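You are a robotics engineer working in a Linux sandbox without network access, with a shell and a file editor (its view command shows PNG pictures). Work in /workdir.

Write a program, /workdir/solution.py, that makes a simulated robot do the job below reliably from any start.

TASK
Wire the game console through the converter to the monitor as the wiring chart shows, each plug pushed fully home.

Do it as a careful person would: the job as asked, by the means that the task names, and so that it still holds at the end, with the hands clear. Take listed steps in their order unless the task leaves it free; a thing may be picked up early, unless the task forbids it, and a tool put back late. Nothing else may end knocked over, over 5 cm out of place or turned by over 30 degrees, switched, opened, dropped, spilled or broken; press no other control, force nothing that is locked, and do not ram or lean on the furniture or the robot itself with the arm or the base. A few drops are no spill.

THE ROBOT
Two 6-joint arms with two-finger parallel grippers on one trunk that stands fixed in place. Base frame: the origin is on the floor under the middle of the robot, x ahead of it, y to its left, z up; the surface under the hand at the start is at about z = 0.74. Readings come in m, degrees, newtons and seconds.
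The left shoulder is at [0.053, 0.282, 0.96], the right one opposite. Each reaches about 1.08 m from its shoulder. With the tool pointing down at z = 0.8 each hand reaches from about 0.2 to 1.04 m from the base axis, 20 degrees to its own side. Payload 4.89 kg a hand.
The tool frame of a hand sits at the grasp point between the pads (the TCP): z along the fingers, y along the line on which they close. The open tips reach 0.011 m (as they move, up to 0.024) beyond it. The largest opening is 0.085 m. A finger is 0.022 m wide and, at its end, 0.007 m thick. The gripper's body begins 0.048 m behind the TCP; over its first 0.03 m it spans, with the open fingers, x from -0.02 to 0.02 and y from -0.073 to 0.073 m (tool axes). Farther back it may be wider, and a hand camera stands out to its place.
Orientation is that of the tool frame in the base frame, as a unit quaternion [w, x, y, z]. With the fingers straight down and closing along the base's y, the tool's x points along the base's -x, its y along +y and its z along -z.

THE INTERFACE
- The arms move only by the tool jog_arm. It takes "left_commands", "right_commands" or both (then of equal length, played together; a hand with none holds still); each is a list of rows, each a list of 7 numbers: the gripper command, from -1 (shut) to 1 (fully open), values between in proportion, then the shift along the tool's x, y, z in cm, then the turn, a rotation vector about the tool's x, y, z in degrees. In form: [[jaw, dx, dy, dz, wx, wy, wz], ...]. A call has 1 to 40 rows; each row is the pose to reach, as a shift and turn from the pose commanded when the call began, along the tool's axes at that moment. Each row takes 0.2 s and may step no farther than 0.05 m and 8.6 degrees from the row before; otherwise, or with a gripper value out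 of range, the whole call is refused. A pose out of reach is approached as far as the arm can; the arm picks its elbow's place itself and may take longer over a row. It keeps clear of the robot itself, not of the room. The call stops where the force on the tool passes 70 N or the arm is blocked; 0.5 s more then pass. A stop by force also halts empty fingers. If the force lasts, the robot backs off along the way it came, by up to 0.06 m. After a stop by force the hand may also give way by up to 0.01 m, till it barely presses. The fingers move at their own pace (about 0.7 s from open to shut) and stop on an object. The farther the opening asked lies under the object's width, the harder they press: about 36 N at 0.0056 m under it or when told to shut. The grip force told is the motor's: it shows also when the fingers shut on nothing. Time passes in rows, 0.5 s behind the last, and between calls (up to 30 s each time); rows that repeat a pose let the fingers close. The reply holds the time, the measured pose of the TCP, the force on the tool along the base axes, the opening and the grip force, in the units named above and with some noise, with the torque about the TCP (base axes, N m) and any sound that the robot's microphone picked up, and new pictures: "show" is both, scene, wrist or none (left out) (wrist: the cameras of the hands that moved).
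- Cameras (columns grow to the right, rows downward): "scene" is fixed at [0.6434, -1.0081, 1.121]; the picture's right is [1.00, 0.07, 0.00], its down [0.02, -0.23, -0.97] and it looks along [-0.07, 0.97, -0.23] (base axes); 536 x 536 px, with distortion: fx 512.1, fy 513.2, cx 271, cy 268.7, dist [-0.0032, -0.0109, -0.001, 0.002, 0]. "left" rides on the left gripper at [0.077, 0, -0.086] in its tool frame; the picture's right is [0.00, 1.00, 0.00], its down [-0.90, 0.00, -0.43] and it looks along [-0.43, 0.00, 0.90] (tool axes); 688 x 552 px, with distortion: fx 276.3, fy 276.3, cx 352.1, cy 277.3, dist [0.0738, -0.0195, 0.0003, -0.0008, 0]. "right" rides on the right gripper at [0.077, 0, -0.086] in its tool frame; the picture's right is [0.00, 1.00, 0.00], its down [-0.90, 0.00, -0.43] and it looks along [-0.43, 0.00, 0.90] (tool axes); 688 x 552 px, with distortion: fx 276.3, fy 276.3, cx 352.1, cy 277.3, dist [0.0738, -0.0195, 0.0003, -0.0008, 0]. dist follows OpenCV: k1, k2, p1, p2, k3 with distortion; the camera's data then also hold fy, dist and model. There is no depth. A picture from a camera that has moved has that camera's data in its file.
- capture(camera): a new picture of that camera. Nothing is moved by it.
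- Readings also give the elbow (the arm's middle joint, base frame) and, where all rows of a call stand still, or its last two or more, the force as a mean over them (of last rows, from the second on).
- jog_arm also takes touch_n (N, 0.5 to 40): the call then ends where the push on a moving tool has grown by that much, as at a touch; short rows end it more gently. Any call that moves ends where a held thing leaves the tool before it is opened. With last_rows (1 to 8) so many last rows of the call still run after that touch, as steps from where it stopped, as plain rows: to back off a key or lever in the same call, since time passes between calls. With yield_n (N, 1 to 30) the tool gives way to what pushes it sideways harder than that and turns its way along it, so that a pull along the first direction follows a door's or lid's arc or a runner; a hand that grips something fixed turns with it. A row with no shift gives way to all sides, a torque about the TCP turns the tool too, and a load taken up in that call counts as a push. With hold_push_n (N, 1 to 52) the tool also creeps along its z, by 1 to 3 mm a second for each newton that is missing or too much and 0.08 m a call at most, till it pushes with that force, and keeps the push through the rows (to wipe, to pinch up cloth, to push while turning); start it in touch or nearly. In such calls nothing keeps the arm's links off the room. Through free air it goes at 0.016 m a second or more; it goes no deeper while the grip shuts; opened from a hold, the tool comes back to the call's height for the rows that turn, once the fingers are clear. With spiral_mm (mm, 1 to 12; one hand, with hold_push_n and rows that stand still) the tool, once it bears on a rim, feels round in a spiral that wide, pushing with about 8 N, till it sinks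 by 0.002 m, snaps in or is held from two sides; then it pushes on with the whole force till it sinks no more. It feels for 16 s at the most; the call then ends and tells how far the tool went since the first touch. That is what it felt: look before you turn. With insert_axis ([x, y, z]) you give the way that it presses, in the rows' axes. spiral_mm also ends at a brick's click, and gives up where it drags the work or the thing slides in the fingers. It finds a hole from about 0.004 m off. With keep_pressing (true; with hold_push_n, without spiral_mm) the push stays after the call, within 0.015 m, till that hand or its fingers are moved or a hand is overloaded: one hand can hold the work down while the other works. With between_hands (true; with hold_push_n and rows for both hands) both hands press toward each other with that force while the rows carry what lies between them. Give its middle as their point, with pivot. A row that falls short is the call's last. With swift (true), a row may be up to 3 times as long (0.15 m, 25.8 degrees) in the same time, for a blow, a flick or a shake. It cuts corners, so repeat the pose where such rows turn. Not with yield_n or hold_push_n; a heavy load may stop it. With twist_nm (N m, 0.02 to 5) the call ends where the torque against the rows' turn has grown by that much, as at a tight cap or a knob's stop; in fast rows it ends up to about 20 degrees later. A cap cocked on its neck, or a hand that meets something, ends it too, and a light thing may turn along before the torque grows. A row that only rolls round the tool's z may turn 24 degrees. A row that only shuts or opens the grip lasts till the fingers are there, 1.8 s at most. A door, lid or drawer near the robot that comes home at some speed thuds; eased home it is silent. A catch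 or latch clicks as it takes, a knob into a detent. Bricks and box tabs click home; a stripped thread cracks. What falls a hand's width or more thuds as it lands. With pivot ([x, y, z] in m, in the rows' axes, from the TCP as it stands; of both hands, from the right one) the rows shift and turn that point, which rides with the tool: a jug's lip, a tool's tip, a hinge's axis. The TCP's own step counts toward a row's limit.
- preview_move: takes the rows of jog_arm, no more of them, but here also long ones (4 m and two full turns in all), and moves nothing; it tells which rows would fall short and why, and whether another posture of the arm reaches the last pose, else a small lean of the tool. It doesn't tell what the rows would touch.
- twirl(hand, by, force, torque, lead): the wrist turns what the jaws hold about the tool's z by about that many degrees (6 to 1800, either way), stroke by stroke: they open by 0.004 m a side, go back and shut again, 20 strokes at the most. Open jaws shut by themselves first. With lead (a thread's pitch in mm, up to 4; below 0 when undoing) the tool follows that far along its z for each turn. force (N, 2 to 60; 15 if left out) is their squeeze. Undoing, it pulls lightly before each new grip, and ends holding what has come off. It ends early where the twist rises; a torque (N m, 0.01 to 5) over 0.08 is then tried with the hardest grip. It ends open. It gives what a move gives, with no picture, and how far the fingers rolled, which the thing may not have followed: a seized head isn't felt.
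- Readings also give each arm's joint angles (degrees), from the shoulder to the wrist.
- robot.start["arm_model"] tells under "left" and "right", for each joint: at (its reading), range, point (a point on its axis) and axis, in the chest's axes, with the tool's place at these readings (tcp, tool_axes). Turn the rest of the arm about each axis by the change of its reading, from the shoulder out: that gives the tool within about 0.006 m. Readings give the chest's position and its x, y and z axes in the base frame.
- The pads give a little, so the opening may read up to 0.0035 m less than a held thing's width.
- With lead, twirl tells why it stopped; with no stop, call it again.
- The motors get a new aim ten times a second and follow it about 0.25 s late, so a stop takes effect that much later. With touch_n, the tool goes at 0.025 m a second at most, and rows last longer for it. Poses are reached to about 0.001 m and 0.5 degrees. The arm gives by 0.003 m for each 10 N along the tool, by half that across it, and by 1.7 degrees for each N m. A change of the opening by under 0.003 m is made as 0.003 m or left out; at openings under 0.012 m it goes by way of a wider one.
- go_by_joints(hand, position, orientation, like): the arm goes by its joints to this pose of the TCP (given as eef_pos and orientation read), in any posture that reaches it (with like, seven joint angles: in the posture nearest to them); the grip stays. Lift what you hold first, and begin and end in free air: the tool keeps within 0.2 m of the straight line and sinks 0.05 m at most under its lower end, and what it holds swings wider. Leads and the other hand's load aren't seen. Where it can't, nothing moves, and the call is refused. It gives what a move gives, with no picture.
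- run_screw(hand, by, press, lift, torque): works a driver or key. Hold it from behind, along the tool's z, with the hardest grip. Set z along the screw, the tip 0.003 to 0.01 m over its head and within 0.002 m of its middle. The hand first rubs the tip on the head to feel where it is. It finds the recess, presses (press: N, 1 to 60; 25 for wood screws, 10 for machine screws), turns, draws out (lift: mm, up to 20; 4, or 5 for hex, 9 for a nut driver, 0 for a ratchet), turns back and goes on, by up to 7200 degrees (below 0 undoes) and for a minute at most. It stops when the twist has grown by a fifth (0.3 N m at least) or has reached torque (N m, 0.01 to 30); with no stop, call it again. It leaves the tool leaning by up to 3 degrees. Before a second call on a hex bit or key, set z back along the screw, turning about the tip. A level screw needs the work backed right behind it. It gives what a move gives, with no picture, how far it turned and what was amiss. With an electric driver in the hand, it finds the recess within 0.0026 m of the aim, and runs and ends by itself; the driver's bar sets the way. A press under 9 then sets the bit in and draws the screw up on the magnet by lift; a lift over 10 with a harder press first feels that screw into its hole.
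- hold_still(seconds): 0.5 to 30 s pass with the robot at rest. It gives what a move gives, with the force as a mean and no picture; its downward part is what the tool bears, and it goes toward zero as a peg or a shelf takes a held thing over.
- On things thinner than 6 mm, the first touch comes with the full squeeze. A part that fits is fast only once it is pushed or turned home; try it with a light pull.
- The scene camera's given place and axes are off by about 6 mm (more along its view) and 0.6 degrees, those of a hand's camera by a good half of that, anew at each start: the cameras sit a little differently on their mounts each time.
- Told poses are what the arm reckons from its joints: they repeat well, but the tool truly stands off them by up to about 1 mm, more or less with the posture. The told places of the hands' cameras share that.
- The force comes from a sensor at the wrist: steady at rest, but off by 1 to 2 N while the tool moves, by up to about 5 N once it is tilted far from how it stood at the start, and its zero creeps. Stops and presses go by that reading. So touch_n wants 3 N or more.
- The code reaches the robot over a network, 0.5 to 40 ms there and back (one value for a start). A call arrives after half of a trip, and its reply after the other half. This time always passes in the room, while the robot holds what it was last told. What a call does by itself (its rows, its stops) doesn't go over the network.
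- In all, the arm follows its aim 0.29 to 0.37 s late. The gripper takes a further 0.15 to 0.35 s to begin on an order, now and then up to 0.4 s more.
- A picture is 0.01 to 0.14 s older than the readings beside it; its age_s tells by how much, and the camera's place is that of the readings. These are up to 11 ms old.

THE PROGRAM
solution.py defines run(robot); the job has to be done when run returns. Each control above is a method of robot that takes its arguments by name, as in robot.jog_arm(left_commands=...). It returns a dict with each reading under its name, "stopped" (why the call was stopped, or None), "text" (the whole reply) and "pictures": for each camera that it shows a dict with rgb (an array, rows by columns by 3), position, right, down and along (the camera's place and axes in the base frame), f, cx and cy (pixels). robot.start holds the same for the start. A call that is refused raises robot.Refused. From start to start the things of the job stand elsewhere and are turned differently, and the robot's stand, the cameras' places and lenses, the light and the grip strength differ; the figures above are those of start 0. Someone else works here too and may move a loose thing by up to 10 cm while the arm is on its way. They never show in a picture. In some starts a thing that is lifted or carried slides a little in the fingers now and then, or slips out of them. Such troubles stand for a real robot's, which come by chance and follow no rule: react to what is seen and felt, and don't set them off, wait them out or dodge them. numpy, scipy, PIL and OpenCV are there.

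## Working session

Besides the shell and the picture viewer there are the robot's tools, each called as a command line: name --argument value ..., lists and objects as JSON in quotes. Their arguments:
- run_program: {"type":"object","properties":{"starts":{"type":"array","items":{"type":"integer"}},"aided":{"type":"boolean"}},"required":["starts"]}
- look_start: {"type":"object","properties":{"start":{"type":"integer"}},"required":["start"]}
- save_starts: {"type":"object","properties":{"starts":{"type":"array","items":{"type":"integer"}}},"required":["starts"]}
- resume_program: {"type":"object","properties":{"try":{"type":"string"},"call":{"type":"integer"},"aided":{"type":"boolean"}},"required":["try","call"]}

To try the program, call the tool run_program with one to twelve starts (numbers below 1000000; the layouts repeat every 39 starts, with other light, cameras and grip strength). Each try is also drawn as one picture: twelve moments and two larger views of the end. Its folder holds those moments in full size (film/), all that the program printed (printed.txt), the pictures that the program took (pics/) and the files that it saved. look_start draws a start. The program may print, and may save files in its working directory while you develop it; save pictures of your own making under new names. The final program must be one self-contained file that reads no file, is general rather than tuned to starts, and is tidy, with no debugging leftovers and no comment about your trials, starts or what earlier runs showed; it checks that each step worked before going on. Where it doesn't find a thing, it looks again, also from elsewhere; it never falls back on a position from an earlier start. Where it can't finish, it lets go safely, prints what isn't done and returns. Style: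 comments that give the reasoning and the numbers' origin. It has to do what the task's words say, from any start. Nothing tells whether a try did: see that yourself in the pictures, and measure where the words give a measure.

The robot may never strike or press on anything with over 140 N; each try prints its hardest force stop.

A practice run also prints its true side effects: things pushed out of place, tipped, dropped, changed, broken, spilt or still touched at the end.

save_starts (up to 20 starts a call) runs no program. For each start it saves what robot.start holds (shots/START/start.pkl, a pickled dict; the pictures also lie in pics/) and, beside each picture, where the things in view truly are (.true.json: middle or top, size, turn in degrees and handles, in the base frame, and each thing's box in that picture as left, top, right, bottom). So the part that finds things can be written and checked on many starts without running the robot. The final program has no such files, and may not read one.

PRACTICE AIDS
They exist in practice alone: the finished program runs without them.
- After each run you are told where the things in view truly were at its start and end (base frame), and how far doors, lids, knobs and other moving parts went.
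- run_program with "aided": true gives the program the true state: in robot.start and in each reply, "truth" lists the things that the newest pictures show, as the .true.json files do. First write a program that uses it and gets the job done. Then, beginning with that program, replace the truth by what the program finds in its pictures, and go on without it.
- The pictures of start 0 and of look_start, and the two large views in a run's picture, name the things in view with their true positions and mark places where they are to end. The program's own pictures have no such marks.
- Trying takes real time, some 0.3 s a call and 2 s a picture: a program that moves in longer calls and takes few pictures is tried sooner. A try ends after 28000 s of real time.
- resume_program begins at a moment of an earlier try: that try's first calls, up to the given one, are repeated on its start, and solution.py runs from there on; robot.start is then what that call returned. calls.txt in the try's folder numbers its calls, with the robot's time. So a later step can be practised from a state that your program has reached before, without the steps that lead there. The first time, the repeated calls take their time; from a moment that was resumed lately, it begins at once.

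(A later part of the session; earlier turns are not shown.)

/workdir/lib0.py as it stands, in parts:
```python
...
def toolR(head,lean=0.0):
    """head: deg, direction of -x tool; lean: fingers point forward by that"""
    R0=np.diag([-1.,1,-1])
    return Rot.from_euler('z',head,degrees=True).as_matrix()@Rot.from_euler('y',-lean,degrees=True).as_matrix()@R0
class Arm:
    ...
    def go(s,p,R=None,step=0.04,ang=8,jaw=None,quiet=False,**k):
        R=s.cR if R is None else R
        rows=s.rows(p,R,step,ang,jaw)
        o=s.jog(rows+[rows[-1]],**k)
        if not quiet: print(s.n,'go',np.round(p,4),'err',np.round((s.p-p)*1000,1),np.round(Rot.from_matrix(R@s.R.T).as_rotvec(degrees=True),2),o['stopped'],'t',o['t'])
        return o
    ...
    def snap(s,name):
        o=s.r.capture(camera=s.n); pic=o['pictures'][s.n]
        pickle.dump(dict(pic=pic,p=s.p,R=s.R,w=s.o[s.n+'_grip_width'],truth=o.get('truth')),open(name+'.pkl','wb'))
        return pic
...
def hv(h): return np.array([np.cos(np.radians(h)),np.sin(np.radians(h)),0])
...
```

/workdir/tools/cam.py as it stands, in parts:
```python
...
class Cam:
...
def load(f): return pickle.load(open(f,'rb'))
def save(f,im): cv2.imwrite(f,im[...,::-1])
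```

View /workdir/runs/006_start0/film.png

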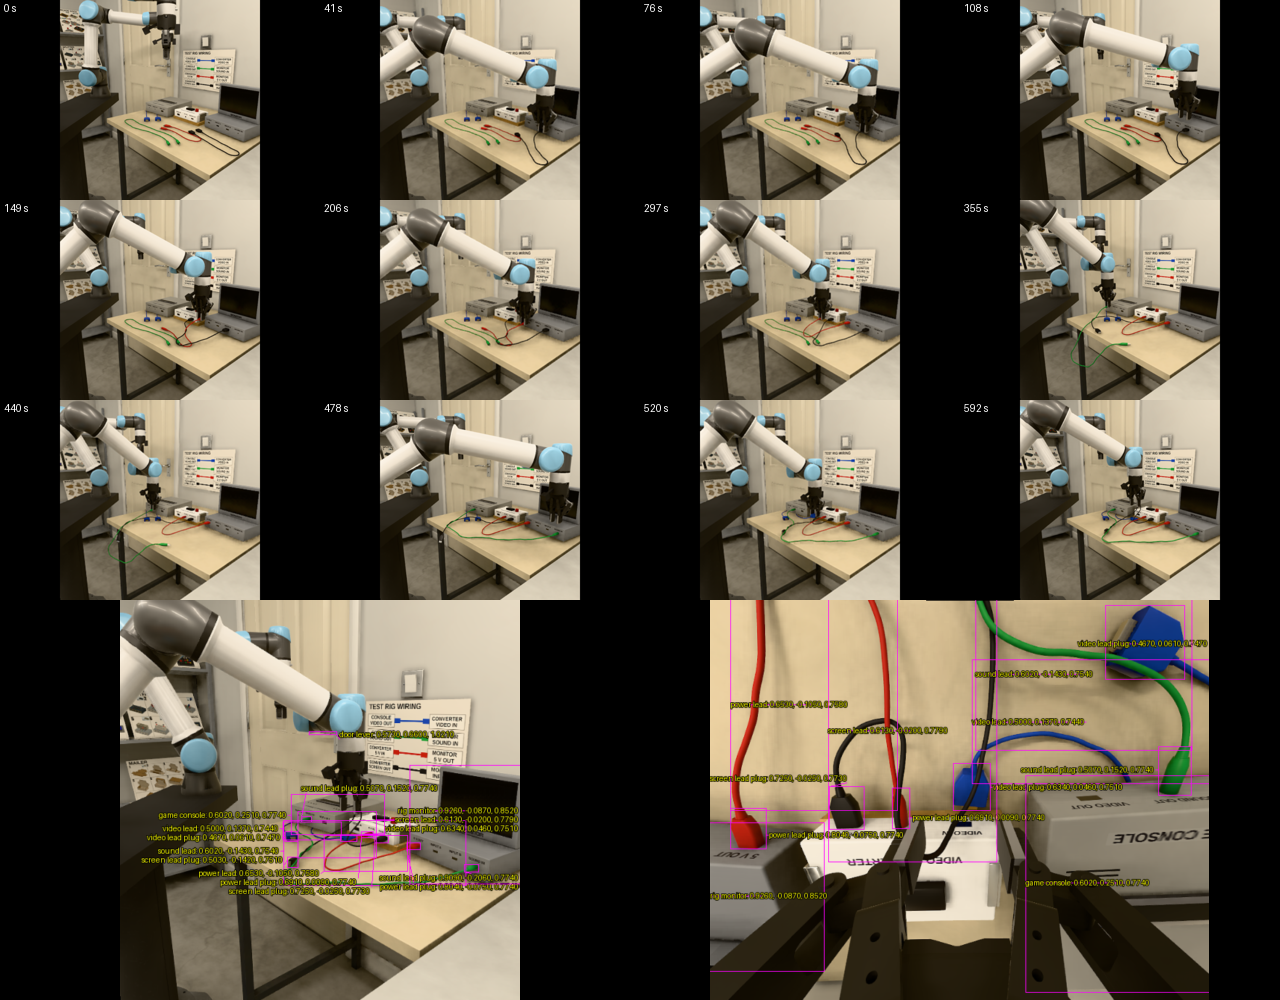

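```bash
cd /workdir; python3 - <<'E'
import sys; sys.path.insert(0,'tools')
from cam import *
N=['screen1_pre','screen2_in','power1_held','power1_in','power2_held','power2_in','sound1_held','sound1_pre','sound2_held','sound2_in','video1_held','video1_pre']
ims=[]
for f in N:
    im=cv2.resize(load(f'runs/006_start0/{f}.pkl')['pic']['rgb'],None,fx=.7,fy=.7,interpolation=cv2.INTER_AREA); cv2.putText(im,f,(5,15),0,.5,(255,0,255),1); ims.append(im)
save('view/a.png',np.vstack([np.hstack(ims[i:i+4]) for i in (0,4,8)]))
E
```

```text
(no output)
```

View /workdir/view/a.png

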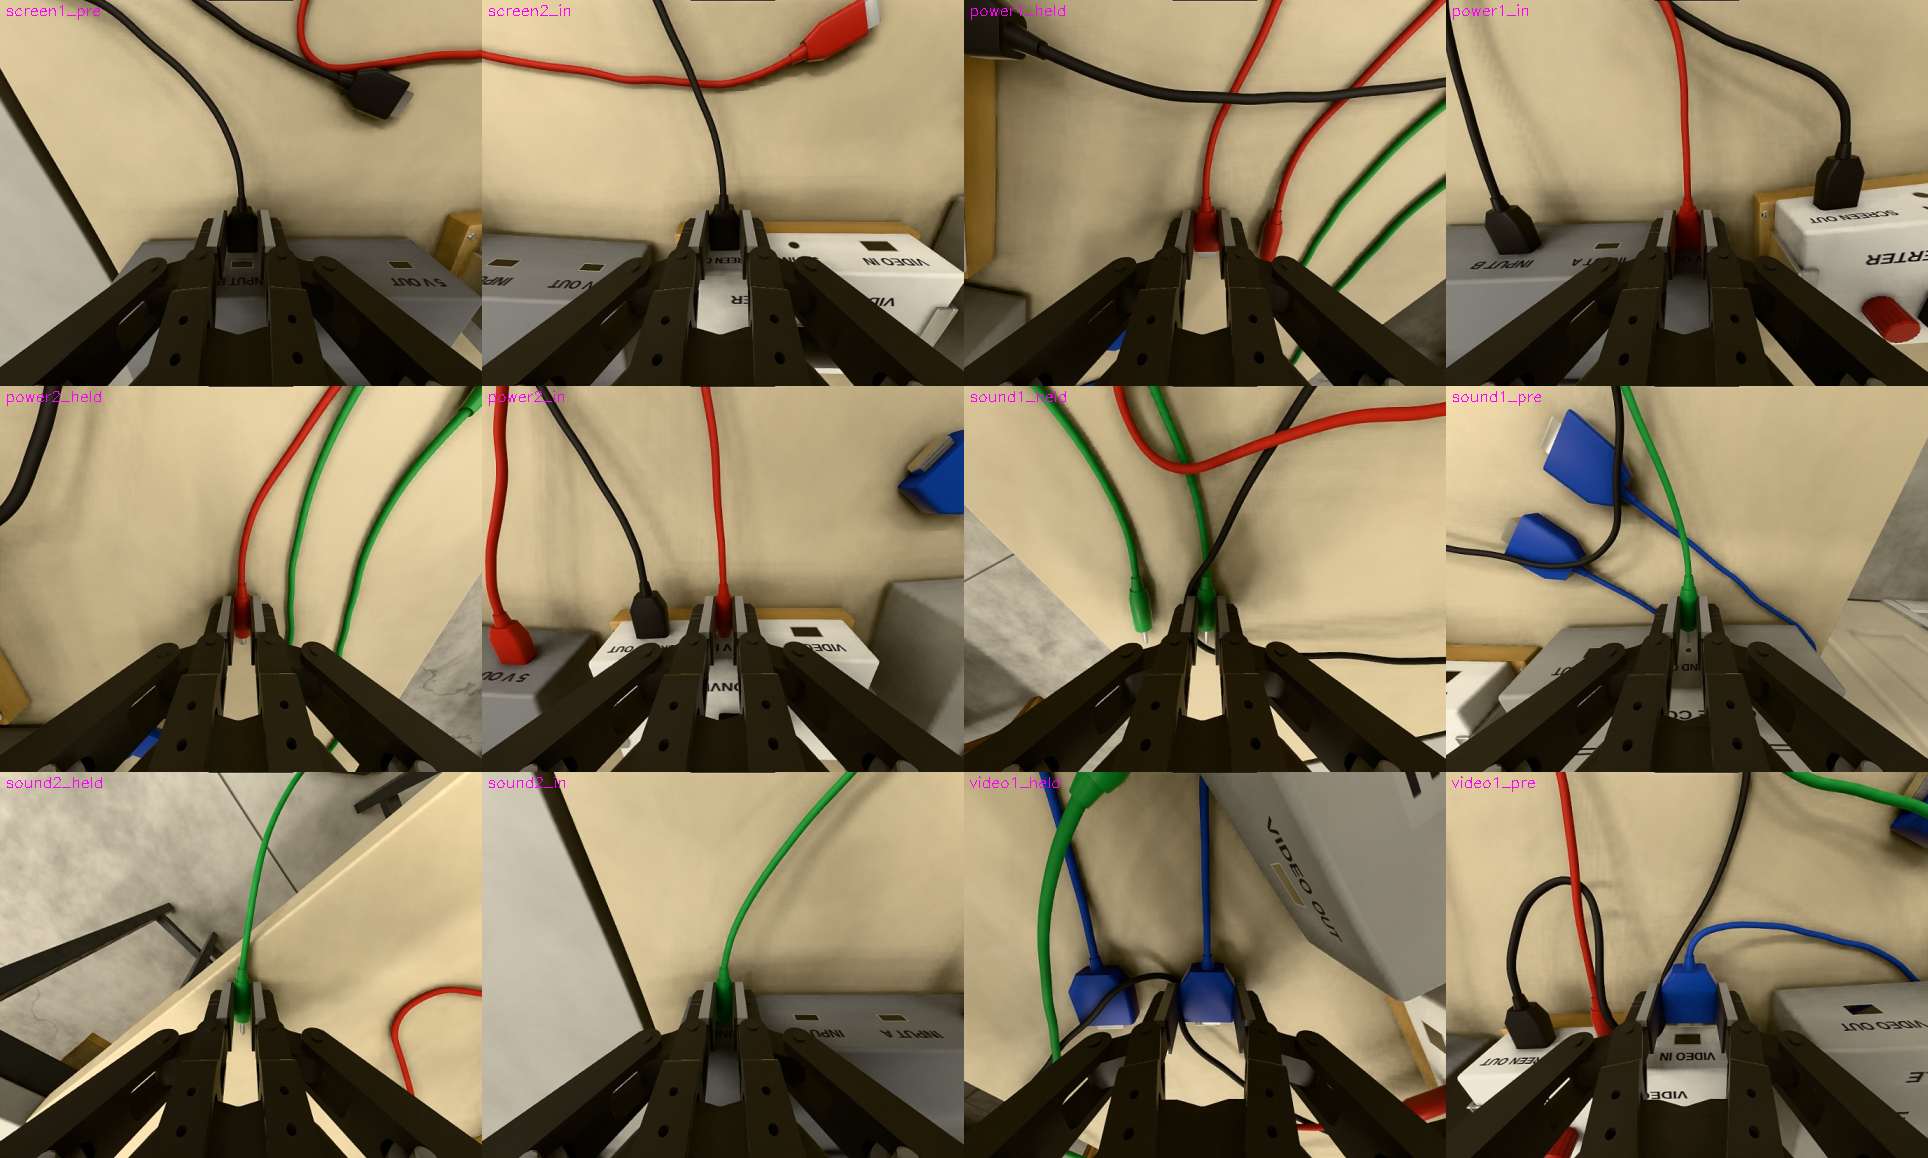

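```bash
cd /workdir; cat > body.py <<'E'
def run(robot):
    L=Arm(robot,'left'); Rr=Arm(robot,'right')
    T=robot.start['truth']
    pl=np.array([t['centre'] for t in T if 'plug' in t['name']])
    g=[t for t in T if t['name']=='game console']
    if g: h=g[0]['yaw']+90; c=np.array(g[0]['centre'])*[1,1,0]-hv(h)*0.125
    else: h=0; c=np.array([0.66,0.25,0])
    u=hv(h); r=hv(h-90); mid=c+r*0.22
    m=(L.cp+Rr.cp)/2*[1,1,0]
    Rr.go(Rr.cp+np.array([-0.08,-0.2,0]),quiet=True)
    L.go(m+np.array([-0.08,0,1.0]),toolR(20),quiet=True); L.snap('L_over')
    L.go(mid-u*0.14-r*0.12+Z*0.9,toolR(h),quiet=True); L.snap('L_a')
    L.go(c-u*0.05+Z*0.87,toolR(h),quiet=True); L.snap('L_con')
    L.go(mid-u*0.12-r*0.1+Z*0.87,toolR(h-60),quiet=True); L.snap('L_turn')
    L.go(mid-u*0.2-r*0.05+Z*0.87,toolR(h),jaw=-1,quiet=True); L.snap('L_shut')
    L.go(np.array([0.35,0.4,1.05]),toolR(0),quiet=True)
    Rr.go(mid-u*0.14+r*0.12+Z*0.9,toolR(h),quiet=True); Rr.snap('R_a')
    Rr.go(mid-u*0.06+Z*0.87,toolR(h),quiet=True); Rr.snap('R_conv')
    Rr.go(mid-u*0.12+r*0.18+Z*0.87,toolR(h-45),quiet=True); Rr.snap('R_turn')
    Rr.go(mid-u*0.2+Z*0.87,toolR(h,15),jaw=-1,quiet=True); Rr.snap('R_shut')
E
cat lib0.py body.py > solution.py
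```

```text
(no output)
```

run_program --starts '[1,2,3,4,5,6,7,8,9,10,11,12]' --aided true

```text
start 1: the program ran to its end; ended at 26 s after 20 calls; force stops 0; side effects: none; picture: runs/007_start1/film.png
truly, at the start (base frame, m): video lead middle [0.521, 0.075, 0.743]; video lead plug middle [0.542, -0.064, 0.747], turned -158.0 degrees; video lead plug middle [0.602, -0.04, 0.747], turned -158.0 degrees; sound lead middle [0.458, -0.019, 0.742]; sound lead plug middle [0.528, -0.232, 0.746], turned -156.0 degrees; sound lead plug middle [0.568, -0.214, 0.746], turned -156.0 degrees; power lead middle [0.761, -0.211, 0.742]; power lead plug middle [0.66, -0.157, 0.746], turned 72.0 degrees; power lead plug middle [0.674, -0.115, 0.745], turned 72.0 degrees; screen lead middle [0.919, -0.302, 0.742]; screen lead plug middle [0.806, -0.216, 0.745], turned 44.0 degrees; screen lead plug middle [0.838, -0.186, 0.745], turned 44.0 degrees; game console middle [0.679, 0.167, 0.774], turned -47.0 degrees; light switch rocker middle [0.872, 0.236, 1.193], turned to 7.0 degrees (shut -7.0, open 7.0); door lever middle [0.609, 0.554, 1.021], turned to -0.0 degrees (shut 0.0, open 40.0)
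truly, at the end (base frame, m): video lead middle [0.521, 0.075, 0.743]; video lead plug middle [0.542, -0.064, 0.747], turned -158.0 degrees; video lead plug middle [0.602, -0.04, 0.747], turned -158.0 degrees; sound lead middle [0.458, -0.019, 0.742]; sound lead plug middle [0.528, -0.232, 0.746], turned -156.0 degrees; sound lead plug middle [0.568, -0.214, 0.746], turned -156.0 degrees; power lead middle [0.761, -0.211, 0.742]; power lead plug middle [0.66, -0.157, 0.746], turned 72.0 degrees; power lead plug middle [0.674, -0.115, 0.745], turned 72.0 degrees; screen lead middle [0.919, -0.302, 0.742]; screen lead plug middle [0.806, -0.216, 0.745], turned 44.0 degrees; screen lead plug middle [0.838, -0.186, 0.745], turned 44.0 degrees; door lever middle [0.609, 0.554, 1.021], turned to -0.0 degrees (shut 0.0, open 40.0); door middle [0.404, 0.758, 0.999], turned to 0.0 degrees (shut 0.0, open 100.0); game console middle [0.679, 0.167, 0.774], turned -47.0 degrees; rig monitor middle [0.977, -0.165, 0.852], turned -44.0 degrees
truly, parts that move: light switch rocker turns from -7 (shut) to 7 (open) degrees: 7 at the start, 7 to 7 on the way, 7 at the end; door lever turns from 0 (shut) to 40 (open) degrees: -0 at the start, -0 to -0 on the way, -0 at the end; door turns from 0 (shut) to 100 (open) degrees: 0 at the start, 0 to 0 on the way, 0 at the end

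start 2: the program ran to its end; ended at 26 s after 20 calls; force stops 0; side effects: none; picture: runs/007_start2/film.png
truly, at the start (base frame, m): video lead middle [0.442, 0.199, 0.743]; video lead plug middle [0.435, 0.059, 0.747], turned -169.0 degrees; video lead plug middle [0.498, 0.071, 0.747], turned -169.0 degrees; sound lead middle [0.322, 0.081, 0.741]; sound lead plug middle [0.447, -0.105, 0.746], turned -140.0 degrees; sound lead plug middle [0.481, -0.077, 0.746], turned -140.0 degrees; power lead middle [0.58, -0.158, 0.742]; power lead plug middle [0.529, -0.042, 0.746], turned 14.0 degrees; power lead plug middle [0.572, -0.031, 0.745], turned 14.0 degrees; screen lead middle [0.721, -0.095, 0.742]; screen lead plug middle [0.612, -0.005, 0.745], turned 42.0 degrees; screen lead plug middle [0.645, 0.024, 0.745], turned 42.0 degrees; light switch rocker middle [0.802, 0.377, 1.193], turned to 7.0 degrees (shut -7.0, open 7.0); game console middle [0.597, 0.312, 0.774], turned -43.0 degrees; door lever middle [0.538, 0.695, 1.021], turned to -0.0 degrees (shut 0.0, open 40.0)
truly, at the end (base frame, m): video lead middle [0.442, 0.199, 0.743]; video lead plug middle [0.435, 0.059, 0.747], turned -169.0 degrees; video lead plug middle [0.498, 0.071, 0.747], turned -169.0 degrees; sound lead middle [0.322, 0.081, 0.741]; sound lead plug middle [0.447, -0.105, 0.746], turned -140.0 degrees; sound lead plug middle [0.481, -0.077, 0.746], turned -140.0 degrees; power lead middle [0.58, -0.158, 0.742]; power lead plug middle [0.529, -0.042, 0.746], turned 14.0 degrees; power lead plug middle [0.572, -0.031, 0.745], turned 14.0 degrees; screen lead middle [0.721, -0.095, 0.742]; screen lead plug middle [0.612, -0.005, 0.745], turned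 42.0 degrees; screen lead plug middle [0.645, 0.024, 0.745], turned 42.0 degrees; door lever middle [0.538, 0.695, 1.021], turned to -0.0 degrees (shut 0.0, open 40.0); rig monitor middle [0.89, -0.03, 0.852], turned -36.0 degrees; game console middle [0.597, 0.312, 0.774], turned -43.0 degrees
truly, parts that move: light switch rocker turns from -7 (shut) to 7 (open) degrees: 7 at the start, 7 to 7 on the way, 7 at the end; door lever turns from 0 (shut) to 40 (open) degrees: -0 at the start, -0 to -0 on the way, -0 at the end

start 3: the program ran to its end; ended at 26 s after 20 calls; force stops 0; side effects: none; picture: runs/007_start3/film.png
truly, at the start (base frame, m): video lead middle [0.387, 0.224, 0.742]; video lead plug middle [0.488, 0.127, 0.747], turned -121.0 degrees; video lead plug middle [0.521, 0.182, 0.747], turned -121.0 degrees; sound lead middle [0.502, 0.036, 0.742]; sound lead plug middle [0.642, -0.139, 0.746], turned -136.0 degrees; sound lead plug middle [0.672, -0.109, 0.746], turned -133.0 degrees; power lead middle [0.694, -0.079, 0.743]; power lead plug middle [0.579, -0.028, 0.746], turned 56.0 degrees; power lead plug middle [0.604, 0.009, 0.745], turned 56.0 degrees; screen lead middle [0.885, -0.127, 0.742]; screen lead plug middle [0.769, -0.046, 0.745], turned 46.0 degrees; screen lead plug middle [0.799, -0.014, 0.745], turned 46.0 degrees; game console middle [0.626, 0.332, 0.774], turned -41.0 degrees
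truly, at the end (base frame, m): video lead middle [0.387, 0.224, 0.742]; video lead plug middle [0.488, 0.127, 0.747], turned -121.0 degrees; video lead plug middle [0.521, 0.182, 0.747], turned -121.0 degrees; sound lead middle [0.502, 0.036, 0.742]; sound lead plug middle [0.642, -0.139, 0.746], turned -136.0 degrees; sound lead plug middle [0.672, -0.109, 0.746], turned -133.0 degrees; power lead middle [0.694, -0.079, 0.743]; power lead plug middle [0.579, -0.028, 0.746], turned 56.0 degrees; power lead plug middle [0.604, 0.009, 0.745], turned 56.0 degrees; screen lead middle [0.885, -0.127, 0.742]; screen lead plug middle [0.769, -0.046, 0.745], turned 46.0 degrees; screen lead plug middle [0.799, -0.014, 0.745], turned 46.0 degrees; rig monitor middle [0.94, 0.014, 0.852], turned -48.0 degrees; game console middle [0.626, 0.332, 0.774], turned -41.0 degrees

start 4: the program ran to its end; ended at 24 s after 20 calls; force stops 0; side effects: none; picture: runs/007_start4/film.png
truly, at the start (base frame, m): video lead middle [0.344, 0.228, 0.743]; video lead plug middle [0.464, 0.156, 0.747], turned -108.0 degrees; video lead plug middle [0.483, 0.217, 0.747], turned -108.0 degrees; sound lead middle [0.481, 0.28, 0.742]; sound lead plug middle [0.569, 0.086, 0.746], turned -151.0 degrees; sound lead plug middle [0.608, 0.107, 0.746], turned -151.0 degrees; power lead middle [0.605, -0.086, 0.742]; power lead plug middle [0.517, 0.005, 0.746], turned 34.0 degrees; power lead plug middle [0.554, 0.029, 0.745], turned 34.0 degrees; screen lead middle [0.816, -0.029, 0.742]; screen lead plug middle [0.698, 0.049, 0.745], turned 47.0 degrees; screen lead plug middle [0.727, 0.082, 0.745], turned 47.0 degrees; game console middle [0.635, 0.414,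 0.774], turned -41.0 degrees; light switch rocker middle [0.837, 0.483, 1.193], turned to 7.0 degrees (shut -7.0, open 7.0); door lever middle [0.573, 0.801, 1.021], turned to -0.0 degrees (shut 0.0, open 40.0)
truly, at the end (base frame, m): video lead middle [0.344, 0.228, 0.743]; video lead plug middle [0.464, 0.156, 0.747], turned -108.0 degrees; video lead plug middle [0.483, 0.217, 0.747], turned -108.0 degrees; sound lead middle [0.481, 0.28, 0.742]; sound lead plug middle [0.569, 0.086, 0.746], turned -151.0 degrees; sound lead plug middle [0.608, 0.107, 0.746], turned -151.0 degrees; power lead middle [0.605, -0.086, 0.742]; power lead plug middle [0.517, 0.005, 0.746], turned 34.0 degrees; power lead plug middle [0.554, 0.029, 0.745], turned 34.0 degrees; screen lead middle [0.816, -0.029, 0.742]; screen lead plug middle [0.698, 0.049, 0.745], turned 47.0 degrees; screen lead plug middle [0.727, 0.082, 0.745], turned 47.0 degrees; rig monitor middle [0.91, 0.062, 0.852], turned -42.0 degrees; game console middle [0.635, 0.414, 0.774], turned -41.0 degrees
truly, parts that move: light switch rocker turns from -7 (shut) to 7 (open) degrees: 7 at the start, 7 to 7 on the way, 7 at the end; door lever turns from 0 (shut) to 40 (open) degrees: -0 at the start, -0 to -0 on the way, -0 at the end

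start 5: the program ran to its end; ended at 27 s after 20 calls; force stops 0; side effects: none; picture: runs/007_start5/film.png
truly, at the start (base frame, m): video lead middle [0.517, 0.089, 0.743]; video lead plug middle [0.592, -0.029, 0.747], turned -135.0 degrees; video lead plug middle [0.637, 0.016, 0.747], turned -135.0 degrees; sound lead middle [0.51, -0.03, 0.742]; sound lead plug middle [0.626, -0.196, 0.746], turned -169.0 degrees; sound lead plug middle [0.669, -0.188, 0.746], turned -169.0 degrees; power lead middle [0.749, -0.145, 0.742]; power lead plug middle [0.672, -0.047, 0.746], turned 33.0 degrees; power lead plug middle [0.709, -0.023, 0.745], turned 33.0 degrees; screen lead middle [0.896, -0.226, 0.742]; screen lead plug middle [0.788, -0.135, 0.745], turned 41.0 degrees; screen lead plug middle [0.821, -0.106, 0.745], turned 41.0 degrees; game console middle [0.709, 0.29, 0.774], turned -41.0 degrees; light switch rocker middle [0.908, 0.342, 1.193], turned to 7.0 degrees (shut -7.0, open 7.0); door lever middle [0.644, 0.66, 1.021], turned to -0.0 degrees (shut 0.0, open 40.0)
truly, at the end (base frame, m): video lead middle [0.517, 0.089, 0.743]; video lead plug middle [0.592, -0.029, 0.747], turned -135.0 degrees; video lead plug middle [0.637, 0.016, 0.747], turned -135.0 degrees; sound lead middle [0.51, -0.03, 0.742]; sound lead plug middle [0.626, -0.196, 0.746], turned -169.0 degrees; sound lead plug middle [0.669, -0.188, 0.746], turned -169.0 degrees; power lead middle [0.749, -0.145, 0.742]; power lead plug middle [0.672, -0.047, 0.746], turned 33.0 degrees; power lead plug middle [0.709, -0.023, 0.745], turned 33.0 degrees; screen lead middle [0.896, -0.226, 0.742]; screen lead plug middle [0.788, -0.135, 0.745], turned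 41.0 degrees; screen lead plug middle [0.821, -0.106, 0.745], turned 41.0 degrees; rig monitor middle [1.005, 0.026, 0.852], turned -70.0 degrees; door lever middle [0.644, 0.66, 1.021], turned to -0.0 degrees (shut 0.0, open 40.0); game console middle [0.709, 0.29, 0.774], turned -41.0 degrees
truly, parts that move: light switch rocker turns from -7 (shut) to 7 (open) degrees: 7 at the start, 7 to 7 on the way, 7 at the end; door lever turns from 0 (shut) to 40 (open) degrees: -0 at the start, -0 to -0 on the way, -0 at the end

start 6: the program ran to its end; ended at 26 s after 20 calls; force stops 0; side effects: none; picture: runs/007_start6/film.png
truly, at the start (base frame, m): video lead middle [0.549, 0.168, 0.743]; video lead plug middle [0.597, 0.036, 0.747], turned -147.0 degrees; video lead plug middle [0.65, 0.071, 0.747], turned -147.0 degrees; sound lead middle [0.489, -0.015, 0.742]; sound lead plug middle [0.609, -0.179, 0.746], turned -169.0 degrees; sound lead plug middle [0.652, -0.17, 0.746], turned -169.0 degrees; power lead middle [0.704, -0.166, 0.742]; power lead plug middle [0.607, -0.084, 0.746], turned 40.0 degrees; power lead plug middle [0.641, -0.056, 0.745], turned 40.0 degrees; screen lead middle [0.789, -0.098, 0.742]; screen lead plug middle [0.686, 0.0, 0.745], turned 37.0 degrees; screen lead plug middle [0.721, 0.027, 0.745], turned 37.0 degrees; light switch rocker middle [0.872, 0.377, 1.193], turned to 7.0 degrees (shut -7.0, open 7.0); game console middle [0.669, 0.307, 0.774], turned -41.0 degrees; door lever middle [0.609, 0.695, 1.021], turned to -0.0 degrees (shut 0.0, open 40.0)
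truly, at the end (base frame, m): video lead middle [0.549, 0.168, 0.743]; video lead plug middle [0.597, 0.036, 0.747], turned -147.0 degrees; video lead plug middle [0.65, 0.071, 0.747], turned -147.0 degrees; sound lead middle [0.489, -0.015, 0.742]; sound lead plug middle [0.609, -0.179, 0.746], turned -169.0 degrees; sound lead plug middle [0.652, -0.17, 0.746], turned -169.0 degrees; power lead middle [0.704, -0.166, 0.742]; power lead plug middle [0.607, -0.084, 0.746], turned 40.0 degrees; power lead plug middle [0.641, -0.056, 0.745], turned 40.0 degrees; screen lead middle [0.789, -0.098, 0.742]; screen lead plug middle [0.686, 0.0, 0.745], turned 37.0 degrees; screen lead plug middle [0.721, 0.027, 0.745], turned 37.0 degrees; rig monitor middle [0.946, -0.048, 0.852], turned -40.0 degrees; door lever middle [0.609, 0.695, 1.021], turned to -0.0 degrees (shut 0.0, open 40.0); game console middle [0.669, 0.307, 0.774], turned -41.0 degrees
truly, parts that move: light switch rocker turns from -7 (shut) to 7 (open) degrees: 7 at the start, 7 to 7 on the way, 7 at the end; door lever turns from 0 (shut) to 40 (open) degrees: -0 at the start, -0 to -0 on the way, -0 at the end

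start 7: the program ran to its end; ended at 27 s after 20 calls; force stops 0; side effects: none; picture: runs/007_start7/film.png
truly, at the start (base frame, m): video lead middle [0.543, 0.242, 0.742]; video lead plug middle [0.555, 0.102, 0.747], turned -162.0 degrees; video lead plug middle [0.616, 0.121, 0.747], turned -162.0 degrees; sound lead middle [0.553, -0.047, 0.742]; sound lead plug middle [0.669, -0.238, 0.746], turned -143.0 degrees; sound lead plug middle [0.705, -0.212, 0.746], turned -144.0 degrees; power lead middle [0.683, -0.167, 0.743]; power lead plug middle [0.604, -0.069, 0.746], turned 27.0 degrees; power lead plug middle [0.642, -0.047, 0.745], turned 29.0 degrees; screen lead middle [0.761, -0.131, 0.742]; screen lead plug middle [0.69, -0.008, 0.745], turned 21.0 degrees; screen lead plug middle [0.731, 0.007, 0.745], turned 21.0 degrees; light switch rocker middle [0.908, 0.342, 1.193], turned to 7.0 degrees (shut -7.0, open 7.0); game console middle [0.725, 0.283, 0.774], turned -43.0 degrees; door lever middle [0.644, 0.66, 1.021], turned to -0.0 degrees (shut 0.0, open 40.0)
truly, at the end (base frame, m): video lead middle [0.543, 0.242, 0.742]; video lead plug middle [0.555, 0.102, 0.747], turned -162.0 degrees; video lead plug middle [0.616, 0.121, 0.747], turned -162.0 degrees; sound lead middle [0.553, -0.047, 0.742]; sound lead plug middle [0.669, -0.238, 0.746], turned -143.0 degrees; sound lead plug middle [0.705, -0.212, 0.746], turned -144.0 degrees; power lead middle [0.683, -0.167, 0.743]; power lead plug middle [0.604, -0.069, 0.746], turned 27.0 degrees; power lead plug middle [0.642, -0.047, 0.745], turned 29.0 degrees; screen lead middle [0.761, -0.131, 0.742]; screen lead plug middle [0.69, -0.008, 0.745], turned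 21.0 degrees; screen lead plug middle [0.731, 0.007, 0.745], turned 21.0 degrees; rig monitor middle [0.994, -0.072, 0.852], turned -40.0 degrees; door lever middle [0.644, 0.66, 1.021], turned to -0.0 degrees (shut 0.0, open 40.0); game console middle [0.725, 0.283, 0.774], turned -43.0 degrees
truly, parts that move: light switch rocker turns from -7 (shut) to 7 (open) degrees: 7 at the start, 7 to 7 on the way, 7 at the end; door lever turns from 0 (shut) to 40 (open) degrees: -0 at the start, -0 to -0 on the way, -0 at the end

start 8: the program ran to its end; ended at 25 s after 20 calls; force stops 0; side effects: none; picture: runs/007_start8/film.png
truly, at the start (base frame, m): video lead middle [0.436, 0.191, 0.742]; video lead plug middle [0.44, 0.051, 0.747], turned -165.0 degrees; video lead plug middle [0.502, 0.067, 0.747], turned -165.0 degrees; sound lead middle [0.363, 0.01, 0.742]; sound lead plug middle [0.506, -0.162, 0.746], turned -134.0 degrees; sound lead plug middle [0.537, -0.131, 0.746], turned -135.0 degrees; power lead middle [0.668, -0.142, 0.742]; power lead plug middle [0.56, -0.097, 0.746], turned 74.0 degrees; power lead plug middle [0.573, -0.054, 0.745], turned 74.0 degrees; screen lead middle [0.822, -0.226, 0.742]; screen lead plug middle [0.712, -0.138, 0.745], turned 42.0 degrees; screen lead plug middle [0.744, -0.108, 0.745], turned 42.0 degrees; light switch rocker middle [0.837, 0.342, 1.193], turned to 7.0 degrees (shut -7.0, open 7.0); game console middle [0.637, 0.276, 0.774], turned -40.0 degrees; door lever middle [0.573, 0.66, 1.021], turned to -0.0 degrees (shut 0.0, open 40.0); rig monitor middle [0.93, -0.084, 0.852], turned -53.0 degrees
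truly, at the end (base frame, m): video lead middle [0.436, 0.191, 0.742]; video lead plug middle [0.44, 0.051, 0.747], turned -165.0 degrees; video lead plug middle [0.502, 0.067, 0.747], turned -165.0 degrees; sound lead middle [0.363, 0.01, 0.742]; sound lead plug middle [0.506, -0.162, 0.746], turned -134.0 degrees; sound lead plug middle [0.537, -0.131, 0.746], turned -135.0 degrees; power lead middle [0.668, -0.142, 0.742]; power lead plug middle [0.56, -0.097, 0.746], turned 74.0 degrees; power lead plug middle [0.573, -0.054, 0.745], turned 74.0 degrees; screen lead middle [0.822, -0.226, 0.742]; screen lead plug middle [0.712, -0.138, 0.745], turned 42.0 degrees; screen lead plug middle [0.744, -0.108, 0.745], turned 42.0 degrees; door lever middle [0.573, 0.66, 1.021], turned to -0.0 degrees (shut 0.0, open 40.0); rig monitor middle [0.93, -0.084, 0.852], turned -53.0 degrees; game console middle [0.637, 0.276, 0.774], turned -40.0 degrees
truly, parts that move: light switch rocker turns from -7 (shut) to 7 (open) degrees: 7 at the start, 7 to 7 on the way, 7 at the end; door lever turns from 0 (shut) to 40 (open) degrees: -0 at the start, -0 to -0 on the way, -0 at the end

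start 9: the program ran to its end; ended at 25 s after 20 calls; force stops 0; side effects: none; picture: runs/007_start9/film.png
truly, at the start (base frame, m): video lead middle [0.429, 0.188, 0.742]; video lead plug middle [0.506, 0.071, 0.747], turned -134.0 degrees; video lead plug middle [0.55, 0.117, 0.747], turned -134.0 degrees; sound lead middle [0.433, -0.057, 0.742]; sound lead plug middle [0.587, -0.219, 0.746], turned -131.0 degrees; sound lead plug middle [0.612, -0.19, 0.746], turned -133.0 degrees; power lead middle [0.644, -0.215, 0.742]; power lead plug middle [0.564, -0.117, 0.746], turned 27.0 degrees; power lead plug middle [0.601, -0.096, 0.745], turned 30.0 degrees; screen lead middle [0.805, -0.22, 0.742]; screen lead plug middle [0.71, -0.116, 0.745], turned 34.0 degrees; screen lead plug middle [0.746, -0.092, 0.745], turned 34.0 degrees; game console middle [0.636, 0.269, 0.774], turned -45.0 degrees; light switch rocker middle [0.837, 0.342, 1.193], turned to 7.0 degrees (shut -7.0, open 7.0)
truly, at the end (base frame, m): video lead middle [0.429, 0.188, 0.742]; video lead plug middle [0.506, 0.071, 0.747], turned -134.0 degrees; video lead plug middle [0.55, 0.117, 0.747], turned -134.0 degrees; sound lead middle [0.433, -0.057, 0.742]; sound lead plug middle [0.587, -0.219, 0.746], turned -131.0 degrees; sound lead plug middle [0.612, -0.19, 0.746], turned -133.0 degrees; power lead middle [0.644, -0.215, 0.742]; power lead plug middle [0.564, -0.117, 0.746], turned 27.0 degrees; power lead plug middle [0.601, -0.096, 0.745], turned 30.0 degrees; screen lead middle [0.805, -0.22, 0.742]; screen lead plug middle [0.71, -0.116, 0.745], turned 34.0 degrees; screen lead plug middle [0.746, -0.092, 0.745], turned 34.0 degrees; door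 lever middle [0.573, 0.66, 1.021], turned to -0.0 degrees (shut 0.0, open 40.0); rig monitor middle [0.932, -0.078, 0.852], turned -49.0 degrees; game console middle [0.636, 0.269, 0.774], turned -45.0 degrees
truly, parts that move: light switch rocker turns from -7 (shut) to 7 (open) degrees: 7 at the start, 7 to 7 on the way, 7 at the end; door lever turns from 0 (shut) to 40 (open) degrees: -0 at the start, -0 to -0 on the way, -0 at the end

start 10: the program ran to its end; ended at 25 s after 20 calls; force stops 0; side effects: none; picture: runs/007_start10/film.png
truly, at the start (base frame, m): video lead middle [0.435, 0.171, 0.743]; video lead plug middle [0.489, 0.041, 0.747], turned -144.0 degrees; video lead plug middle [0.541, 0.079, 0.747], turned -144.0 degrees; sound lead middle [0.384, 0.018, 0.742]; sound lead plug middle [0.514, -0.149, 0.746], turned -157.0 degrees; sound lead plug middle [0.554, -0.131, 0.746], turned -157.0 degrees; power lead middle [0.618, -0.12, 0.742]; power lead plug middle [0.518, -0.043, 0.746], turned 42.0 degrees; power lead plug middle [0.551, -0.014, 0.745], turned 42.0 degrees; screen lead middle [0.826, -0.172, 0.742]; screen lead plug middle [0.711, -0.09, 0.745], turned 46.0 degrees; screen lead plug middle [0.741, -0.059, 0.745], turned 46.0 degrees; game console middle [0.598, 0.296, 0.774], turned -45.0 degrees; light switch rocker middle [0.802, 0.377, 1.193], turned to 7.0 degrees (shut -7.0, open 7.0); door lever middle [0.538, 0.695, 1.021], turned to -0.0 degrees (shut 0.0, open 40.0)
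truly, at the end (base frame, m): video lead middle [0.435, 0.171, 0.743]; video lead plug middle [0.489, 0.041, 0.747], turned -144.0 degrees; video lead plug middle [0.541, 0.079, 0.747], turned -144.0 degrees; sound lead middle [0.384, 0.018, 0.742]; sound lead plug middle [0.514, -0.149, 0.746], turned -157.0 degrees; sound lead plug middle [0.554, -0.131, 0.746], turned -157.0 degrees; power lead middle [0.618, -0.12, 0.742]; power lead plug middle [0.518, -0.043, 0.746], turned 42.0 degrees; power lead plug middle [0.551, -0.014, 0.745], turned 42.0 degrees; screen lead middle [0.826, -0.172, 0.742]; screen lead plug middle [0.711, -0.09, 0.745], turned 46.0 degrees; screen lead plug middle [0.741, -0.059, 0.745], turned 46.0 degrees; door lever middle [0.538, 0.695, 1.021], turned to -0.0 degrees (shut 0.0, open 40.0); rig monitor middle [0.878, -0.05, 0.852], turned -45.0 degrees; game console middle [0.598, 0.296, 0.774], turned -45.0 degrees
truly, parts that move: light switch rocker turns from -7 (shut) to 7 (open) degrees: 7 at the start, 7 to 7 on the way, 7 at the end; door lever turns from 0 (shut) to 40 (open) degrees: -0 at the start, -0 to -0 on the way, -0 at the end

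start 11: the program ran to its end; ended at 26 s after 20 calls; force stops 0; side effects: none; picture: runs/007_start11/film.png
truly, at the start (base frame, m): video lead middle [0.498, 0.141, 0.742]; video lead plug middle [0.503, 0.001, 0.747], turned -165.0 degrees; video lead plug middle [0.565, 0.018, 0.747], turned -165.0 degrees; sound lead middle [0.552, -0.161, 0.742]; sound lead plug middle [0.684, -0.343, 0.746], turned -144.0 degrees; sound lead plug middle [0.726, -0.302, 0.746], turned -135.0 degrees; power lead middle [0.676, -0.333, 0.743]; power lead plug middle [0.611, -0.225, 0.746], turned 20.0 degrees; power lead plug middle [0.65, -0.209, 0.745], turned 22.0 degrees; screen lead middle [0.8, -0.293, 0.742]; screen lead plug middle [0.709, -0.185, 0.745], turned 31.0 degrees; screen lead plug middle [0.746, -0.162, 0.745], turned 31.0 degrees; game console middle [0.7, 0.163, 0.774], turned -57.0 degrees; light switch rocker middle [0.872, 0.236, 1.193], turned to 7.0 degrees (shut -7.0, open 7.0); door lever middle [0.609, 0.554, 1.021], turned to -0.0 degrees (shut 0.0, open 40.0)
truly, at the end (base frame, m): video lead middle [0.498, 0.141, 0.742]; video lead plug middle [0.503, 0.001, 0.747], turned -165.0 degrees; video lead plug middle [0.565, 0.018, 0.747], turned -165.0 degrees; sound lead middle [0.552, -0.161, 0.742]; sound lead plug middle [0.684, -0.343, 0.746], turned -144.0 degrees; sound lead plug middle [0.726, -0.302, 0.746], turned -135.0 degrees; power lead middle [0.676, -0.333, 0.743]; power lead plug middle [0.611, -0.225, 0.746], turned 20.0 degrees; power lead plug middle [0.65, -0.209, 0.745], turned 22.0 degrees; screen lead middle [0.8, -0.293, 0.742]; screen lead plug middle [0.709, -0.185, 0.745], turned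 31.0 degrees; screen lead plug middle [0.746, -0.162, 0.745], turned 31.0 degrees; door lever middle [0.609, 0.554, 1.021], turned to -0.0 degrees (shut 0.0, open 40.0); door middle [0.404, 0.758, 0.999], turned to 0.0 degrees (shut 0.0, open 100.0); game console middle [0.7, 0.163, 0.774], turned -57.0 degrees; rig monitor middle [0.965, -0.177, 0.852], turned -49.0 degrees
truly, parts that move: light switch rocker turns from -7 (shut) to 7 (open) degrees: 7 at the start, 7 to 7 on the way, 7 at the end; door lever turns from 0 (shut) to 40 (open) degrees: -0 at the start, -0 to -0 on the way, -0 at the end; door turns from 0 (shut) to 100 (open) degrees: 0 at the start, 0 to 0 on the way, 0 at the end

start 12: the program ran to its end; ended at 26 s after 20 calls; force stops 0; side effects: none; picture: runs/007_start12/film.png
truly, at the start (base frame, m): video lead middle [0.413, 0.009, 0.743]; video lead plug middle [0.538, -0.054, 0.747], turned -104.0 degrees; video lead plug middle [0.553, 0.008, 0.747], turned -104.0 degrees; sound lead middle [0.409, -0.168, 0.73]; sound lead plug middle [0.585, -0.304, 0.746], turned -110.0 degrees; sound lead plug middle [0.607, -0.266, 0.746], turned -113.0 degrees; power lead middle [0.681, -0.196, 0.742]; power lead plug middle [0.561, -0.157, 0.746], turned 62.0 degrees; power lead plug middle [0.582, -0.118, 0.745], turned 62.0 degrees; screen lead middle [0.783, -0.171, 0.742]; screen lead plug middle [0.655, -0.109, 0.745], turned 55.0 degrees; screen lead plug middle [0.681, -0.073, 0.745], turned 55.0 degrees; game console middle [0.625, 0.197, 0.774], turned -43.0 degrees; light switch rocker middle [0.837, 0.271, 1.193], turned to 7.0 degrees (shut -7.0, open 7.0); door lever middle [0.573, 0.589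, 1.021], turned to -0.0 degrees (shut 0.0, open 40.0)
truly, at the end (base frame, m): video lead middle [0.413, 0.009, 0.743]; video lead plug middle [0.538, -0.054, 0.747], turned -104.0 degrees; video lead plug middle [0.553, 0.008, 0.747], turned -104.0 degrees; sound lead middle [0.409, -0.168, 0.73]; sound lead plug middle [0.585, -0.304, 0.746], turned -110.0 degrees; sound lead plug middle [0.607, -0.266, 0.746], turned -113.0 degrees; power lead middle [0.681, -0.196, 0.742]; power lead plug middle [0.561, -0.157, 0.746], turned 62.0 degrees; power lead plug middle [0.582, -0.118, 0.745], turned 62.0 degrees; screen lead middle [0.783, -0.171, 0.742]; screen lead plug middle [0.655, -0.109, 0.745], turned 55.0 degrees; screen lead plug middle [0.681, -0.073, 0.745], turned 55.0 degrees; door lever middle [0.573, 0.589, 1.021], turned to -0.0 degrees (shut 0.0, open 40.0); rig monitor middle [0.912, -0.154, 0.852], turned -45.0 degrees; door middle [0.369, 0.793, 0.999], turned to 0.0 degrees (shut 0.0, open 100.0); game console middle [0.625, 0.197, 0.774], turned -43.0 degrees
truly, parts that move: light switch rocker turns from -7 (shut) to 7 (open) degrees: 7 at the start, 7 to 7 on the way, 7 at the end; door lever turns from 0 (shut) to 40 (open) degrees: -0 at the start, -0 to -0 on the way, -0 at the end; door turns from 0 (shut) to 100 (open) degrees: 0 at the start, 0 to 0 on the way, 0 at the end
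```

```bash
cd /workdir
python3 - <<'E'
import sys; sys.path.insert(0,'tools')
from cam import *
ims=[]
for s,N in ((5,['L_over','L_a','L_con','R_conv']),(9,['L_over','R_a','L_shut','R_turn'])):
  for f in N:
    im=cv2.resize(load(f'runs/007_start{s}/{f}.pkl')['pic']['rgb'],None,fx=.7,fy=.7,interpolation=cv2.INTER_AREA); cv2.putText(im,f,(5,15),0,.5,(255,0,255),1); ims.append(im)
save('view/a.png',np.vstack([np.hstack(ims[i:i+4]) for i in (0,4)]))
E
```

```text
(no output)
```

View /workdir/view/a.png

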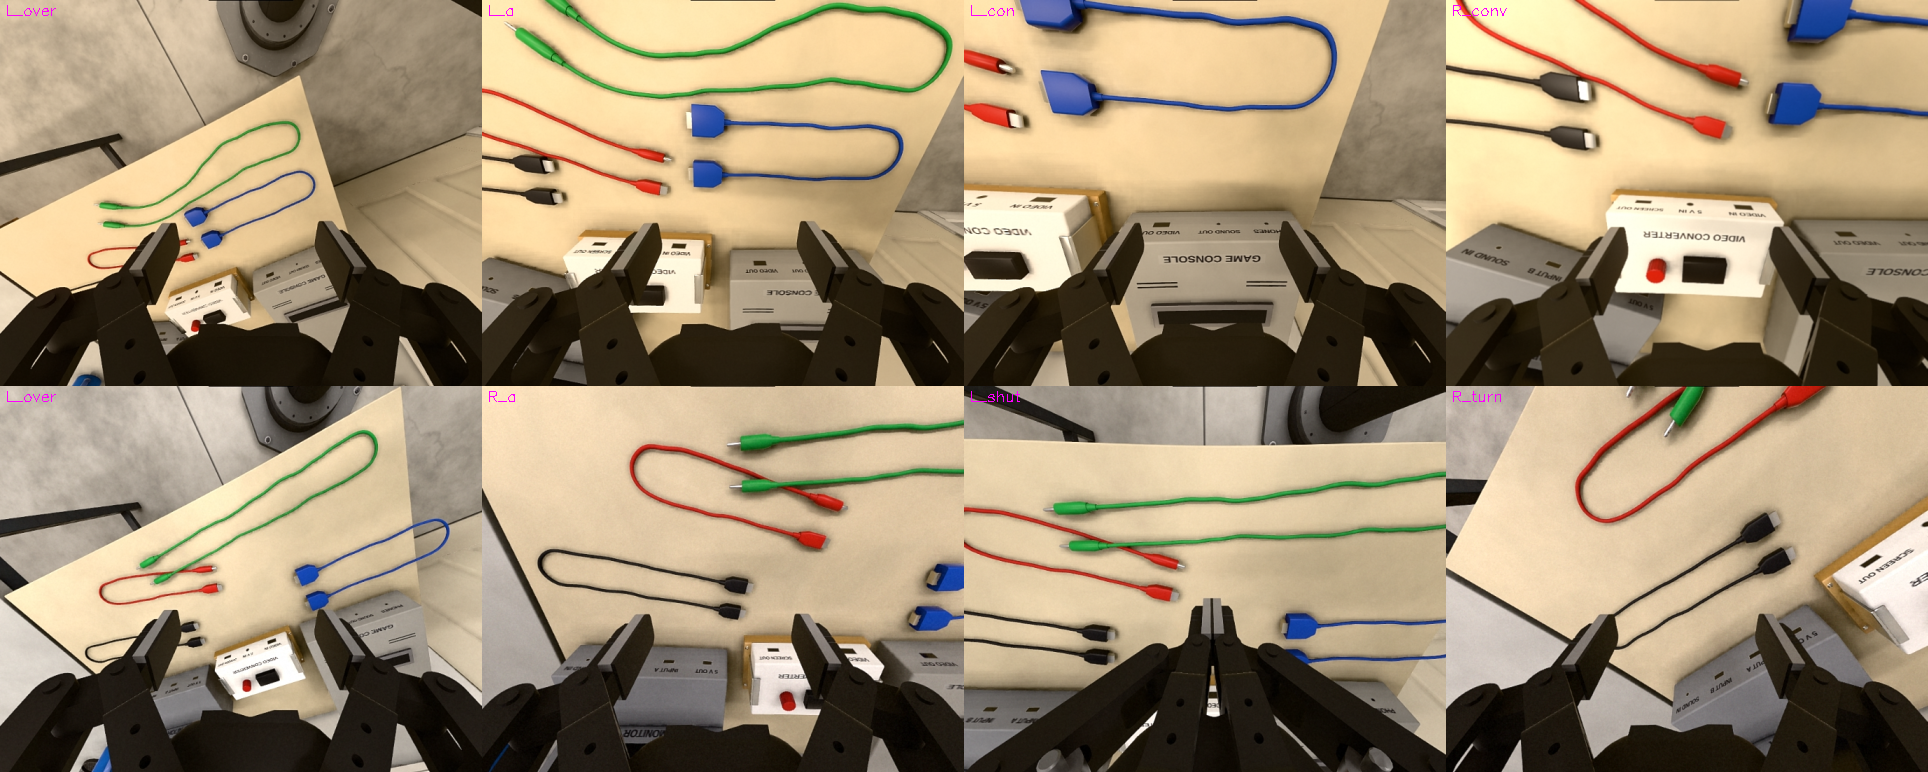

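```bash
cd /workdir; python3 - <<'E'
import sys; sys.path.insert(0,'tools')
from cam import *
ims=[]
for f in ['runs/004_start1/own0.pkl','runs/004_start1/own2.pkl']:
    d=load(f); im=d['pic']['rgb'][300:552,60:640]
    im=(255*(im/255.)**0.45).astype(np.uint8)
    ims.append(cv2.resize(im,None,fx=2.6,fy=2.6,interpolation=cv2.INTER_CUBIC))
    c=Cam(d['pic']); print(d['R'].T@(c.p-d['p']), np.round(d['R'].T@c.R,4).tolist())
save('view/a.png',np.vstack(ims))
E
```

```text
[ 0.07600205  0.000948   -0.0863    ] [[-0.0, -0.9021, -0.4315], [1.0, 0.0004, -0.0009], [0.001, -0.4315, 0.9021]]
[ 0.07659664 -0.00068867 -0.08650168] [[-0.002, -0.9027, -0.4302], [1.0, -0.0009, -0.0029], [0.0022, -0.4302, 0.9027]]
```

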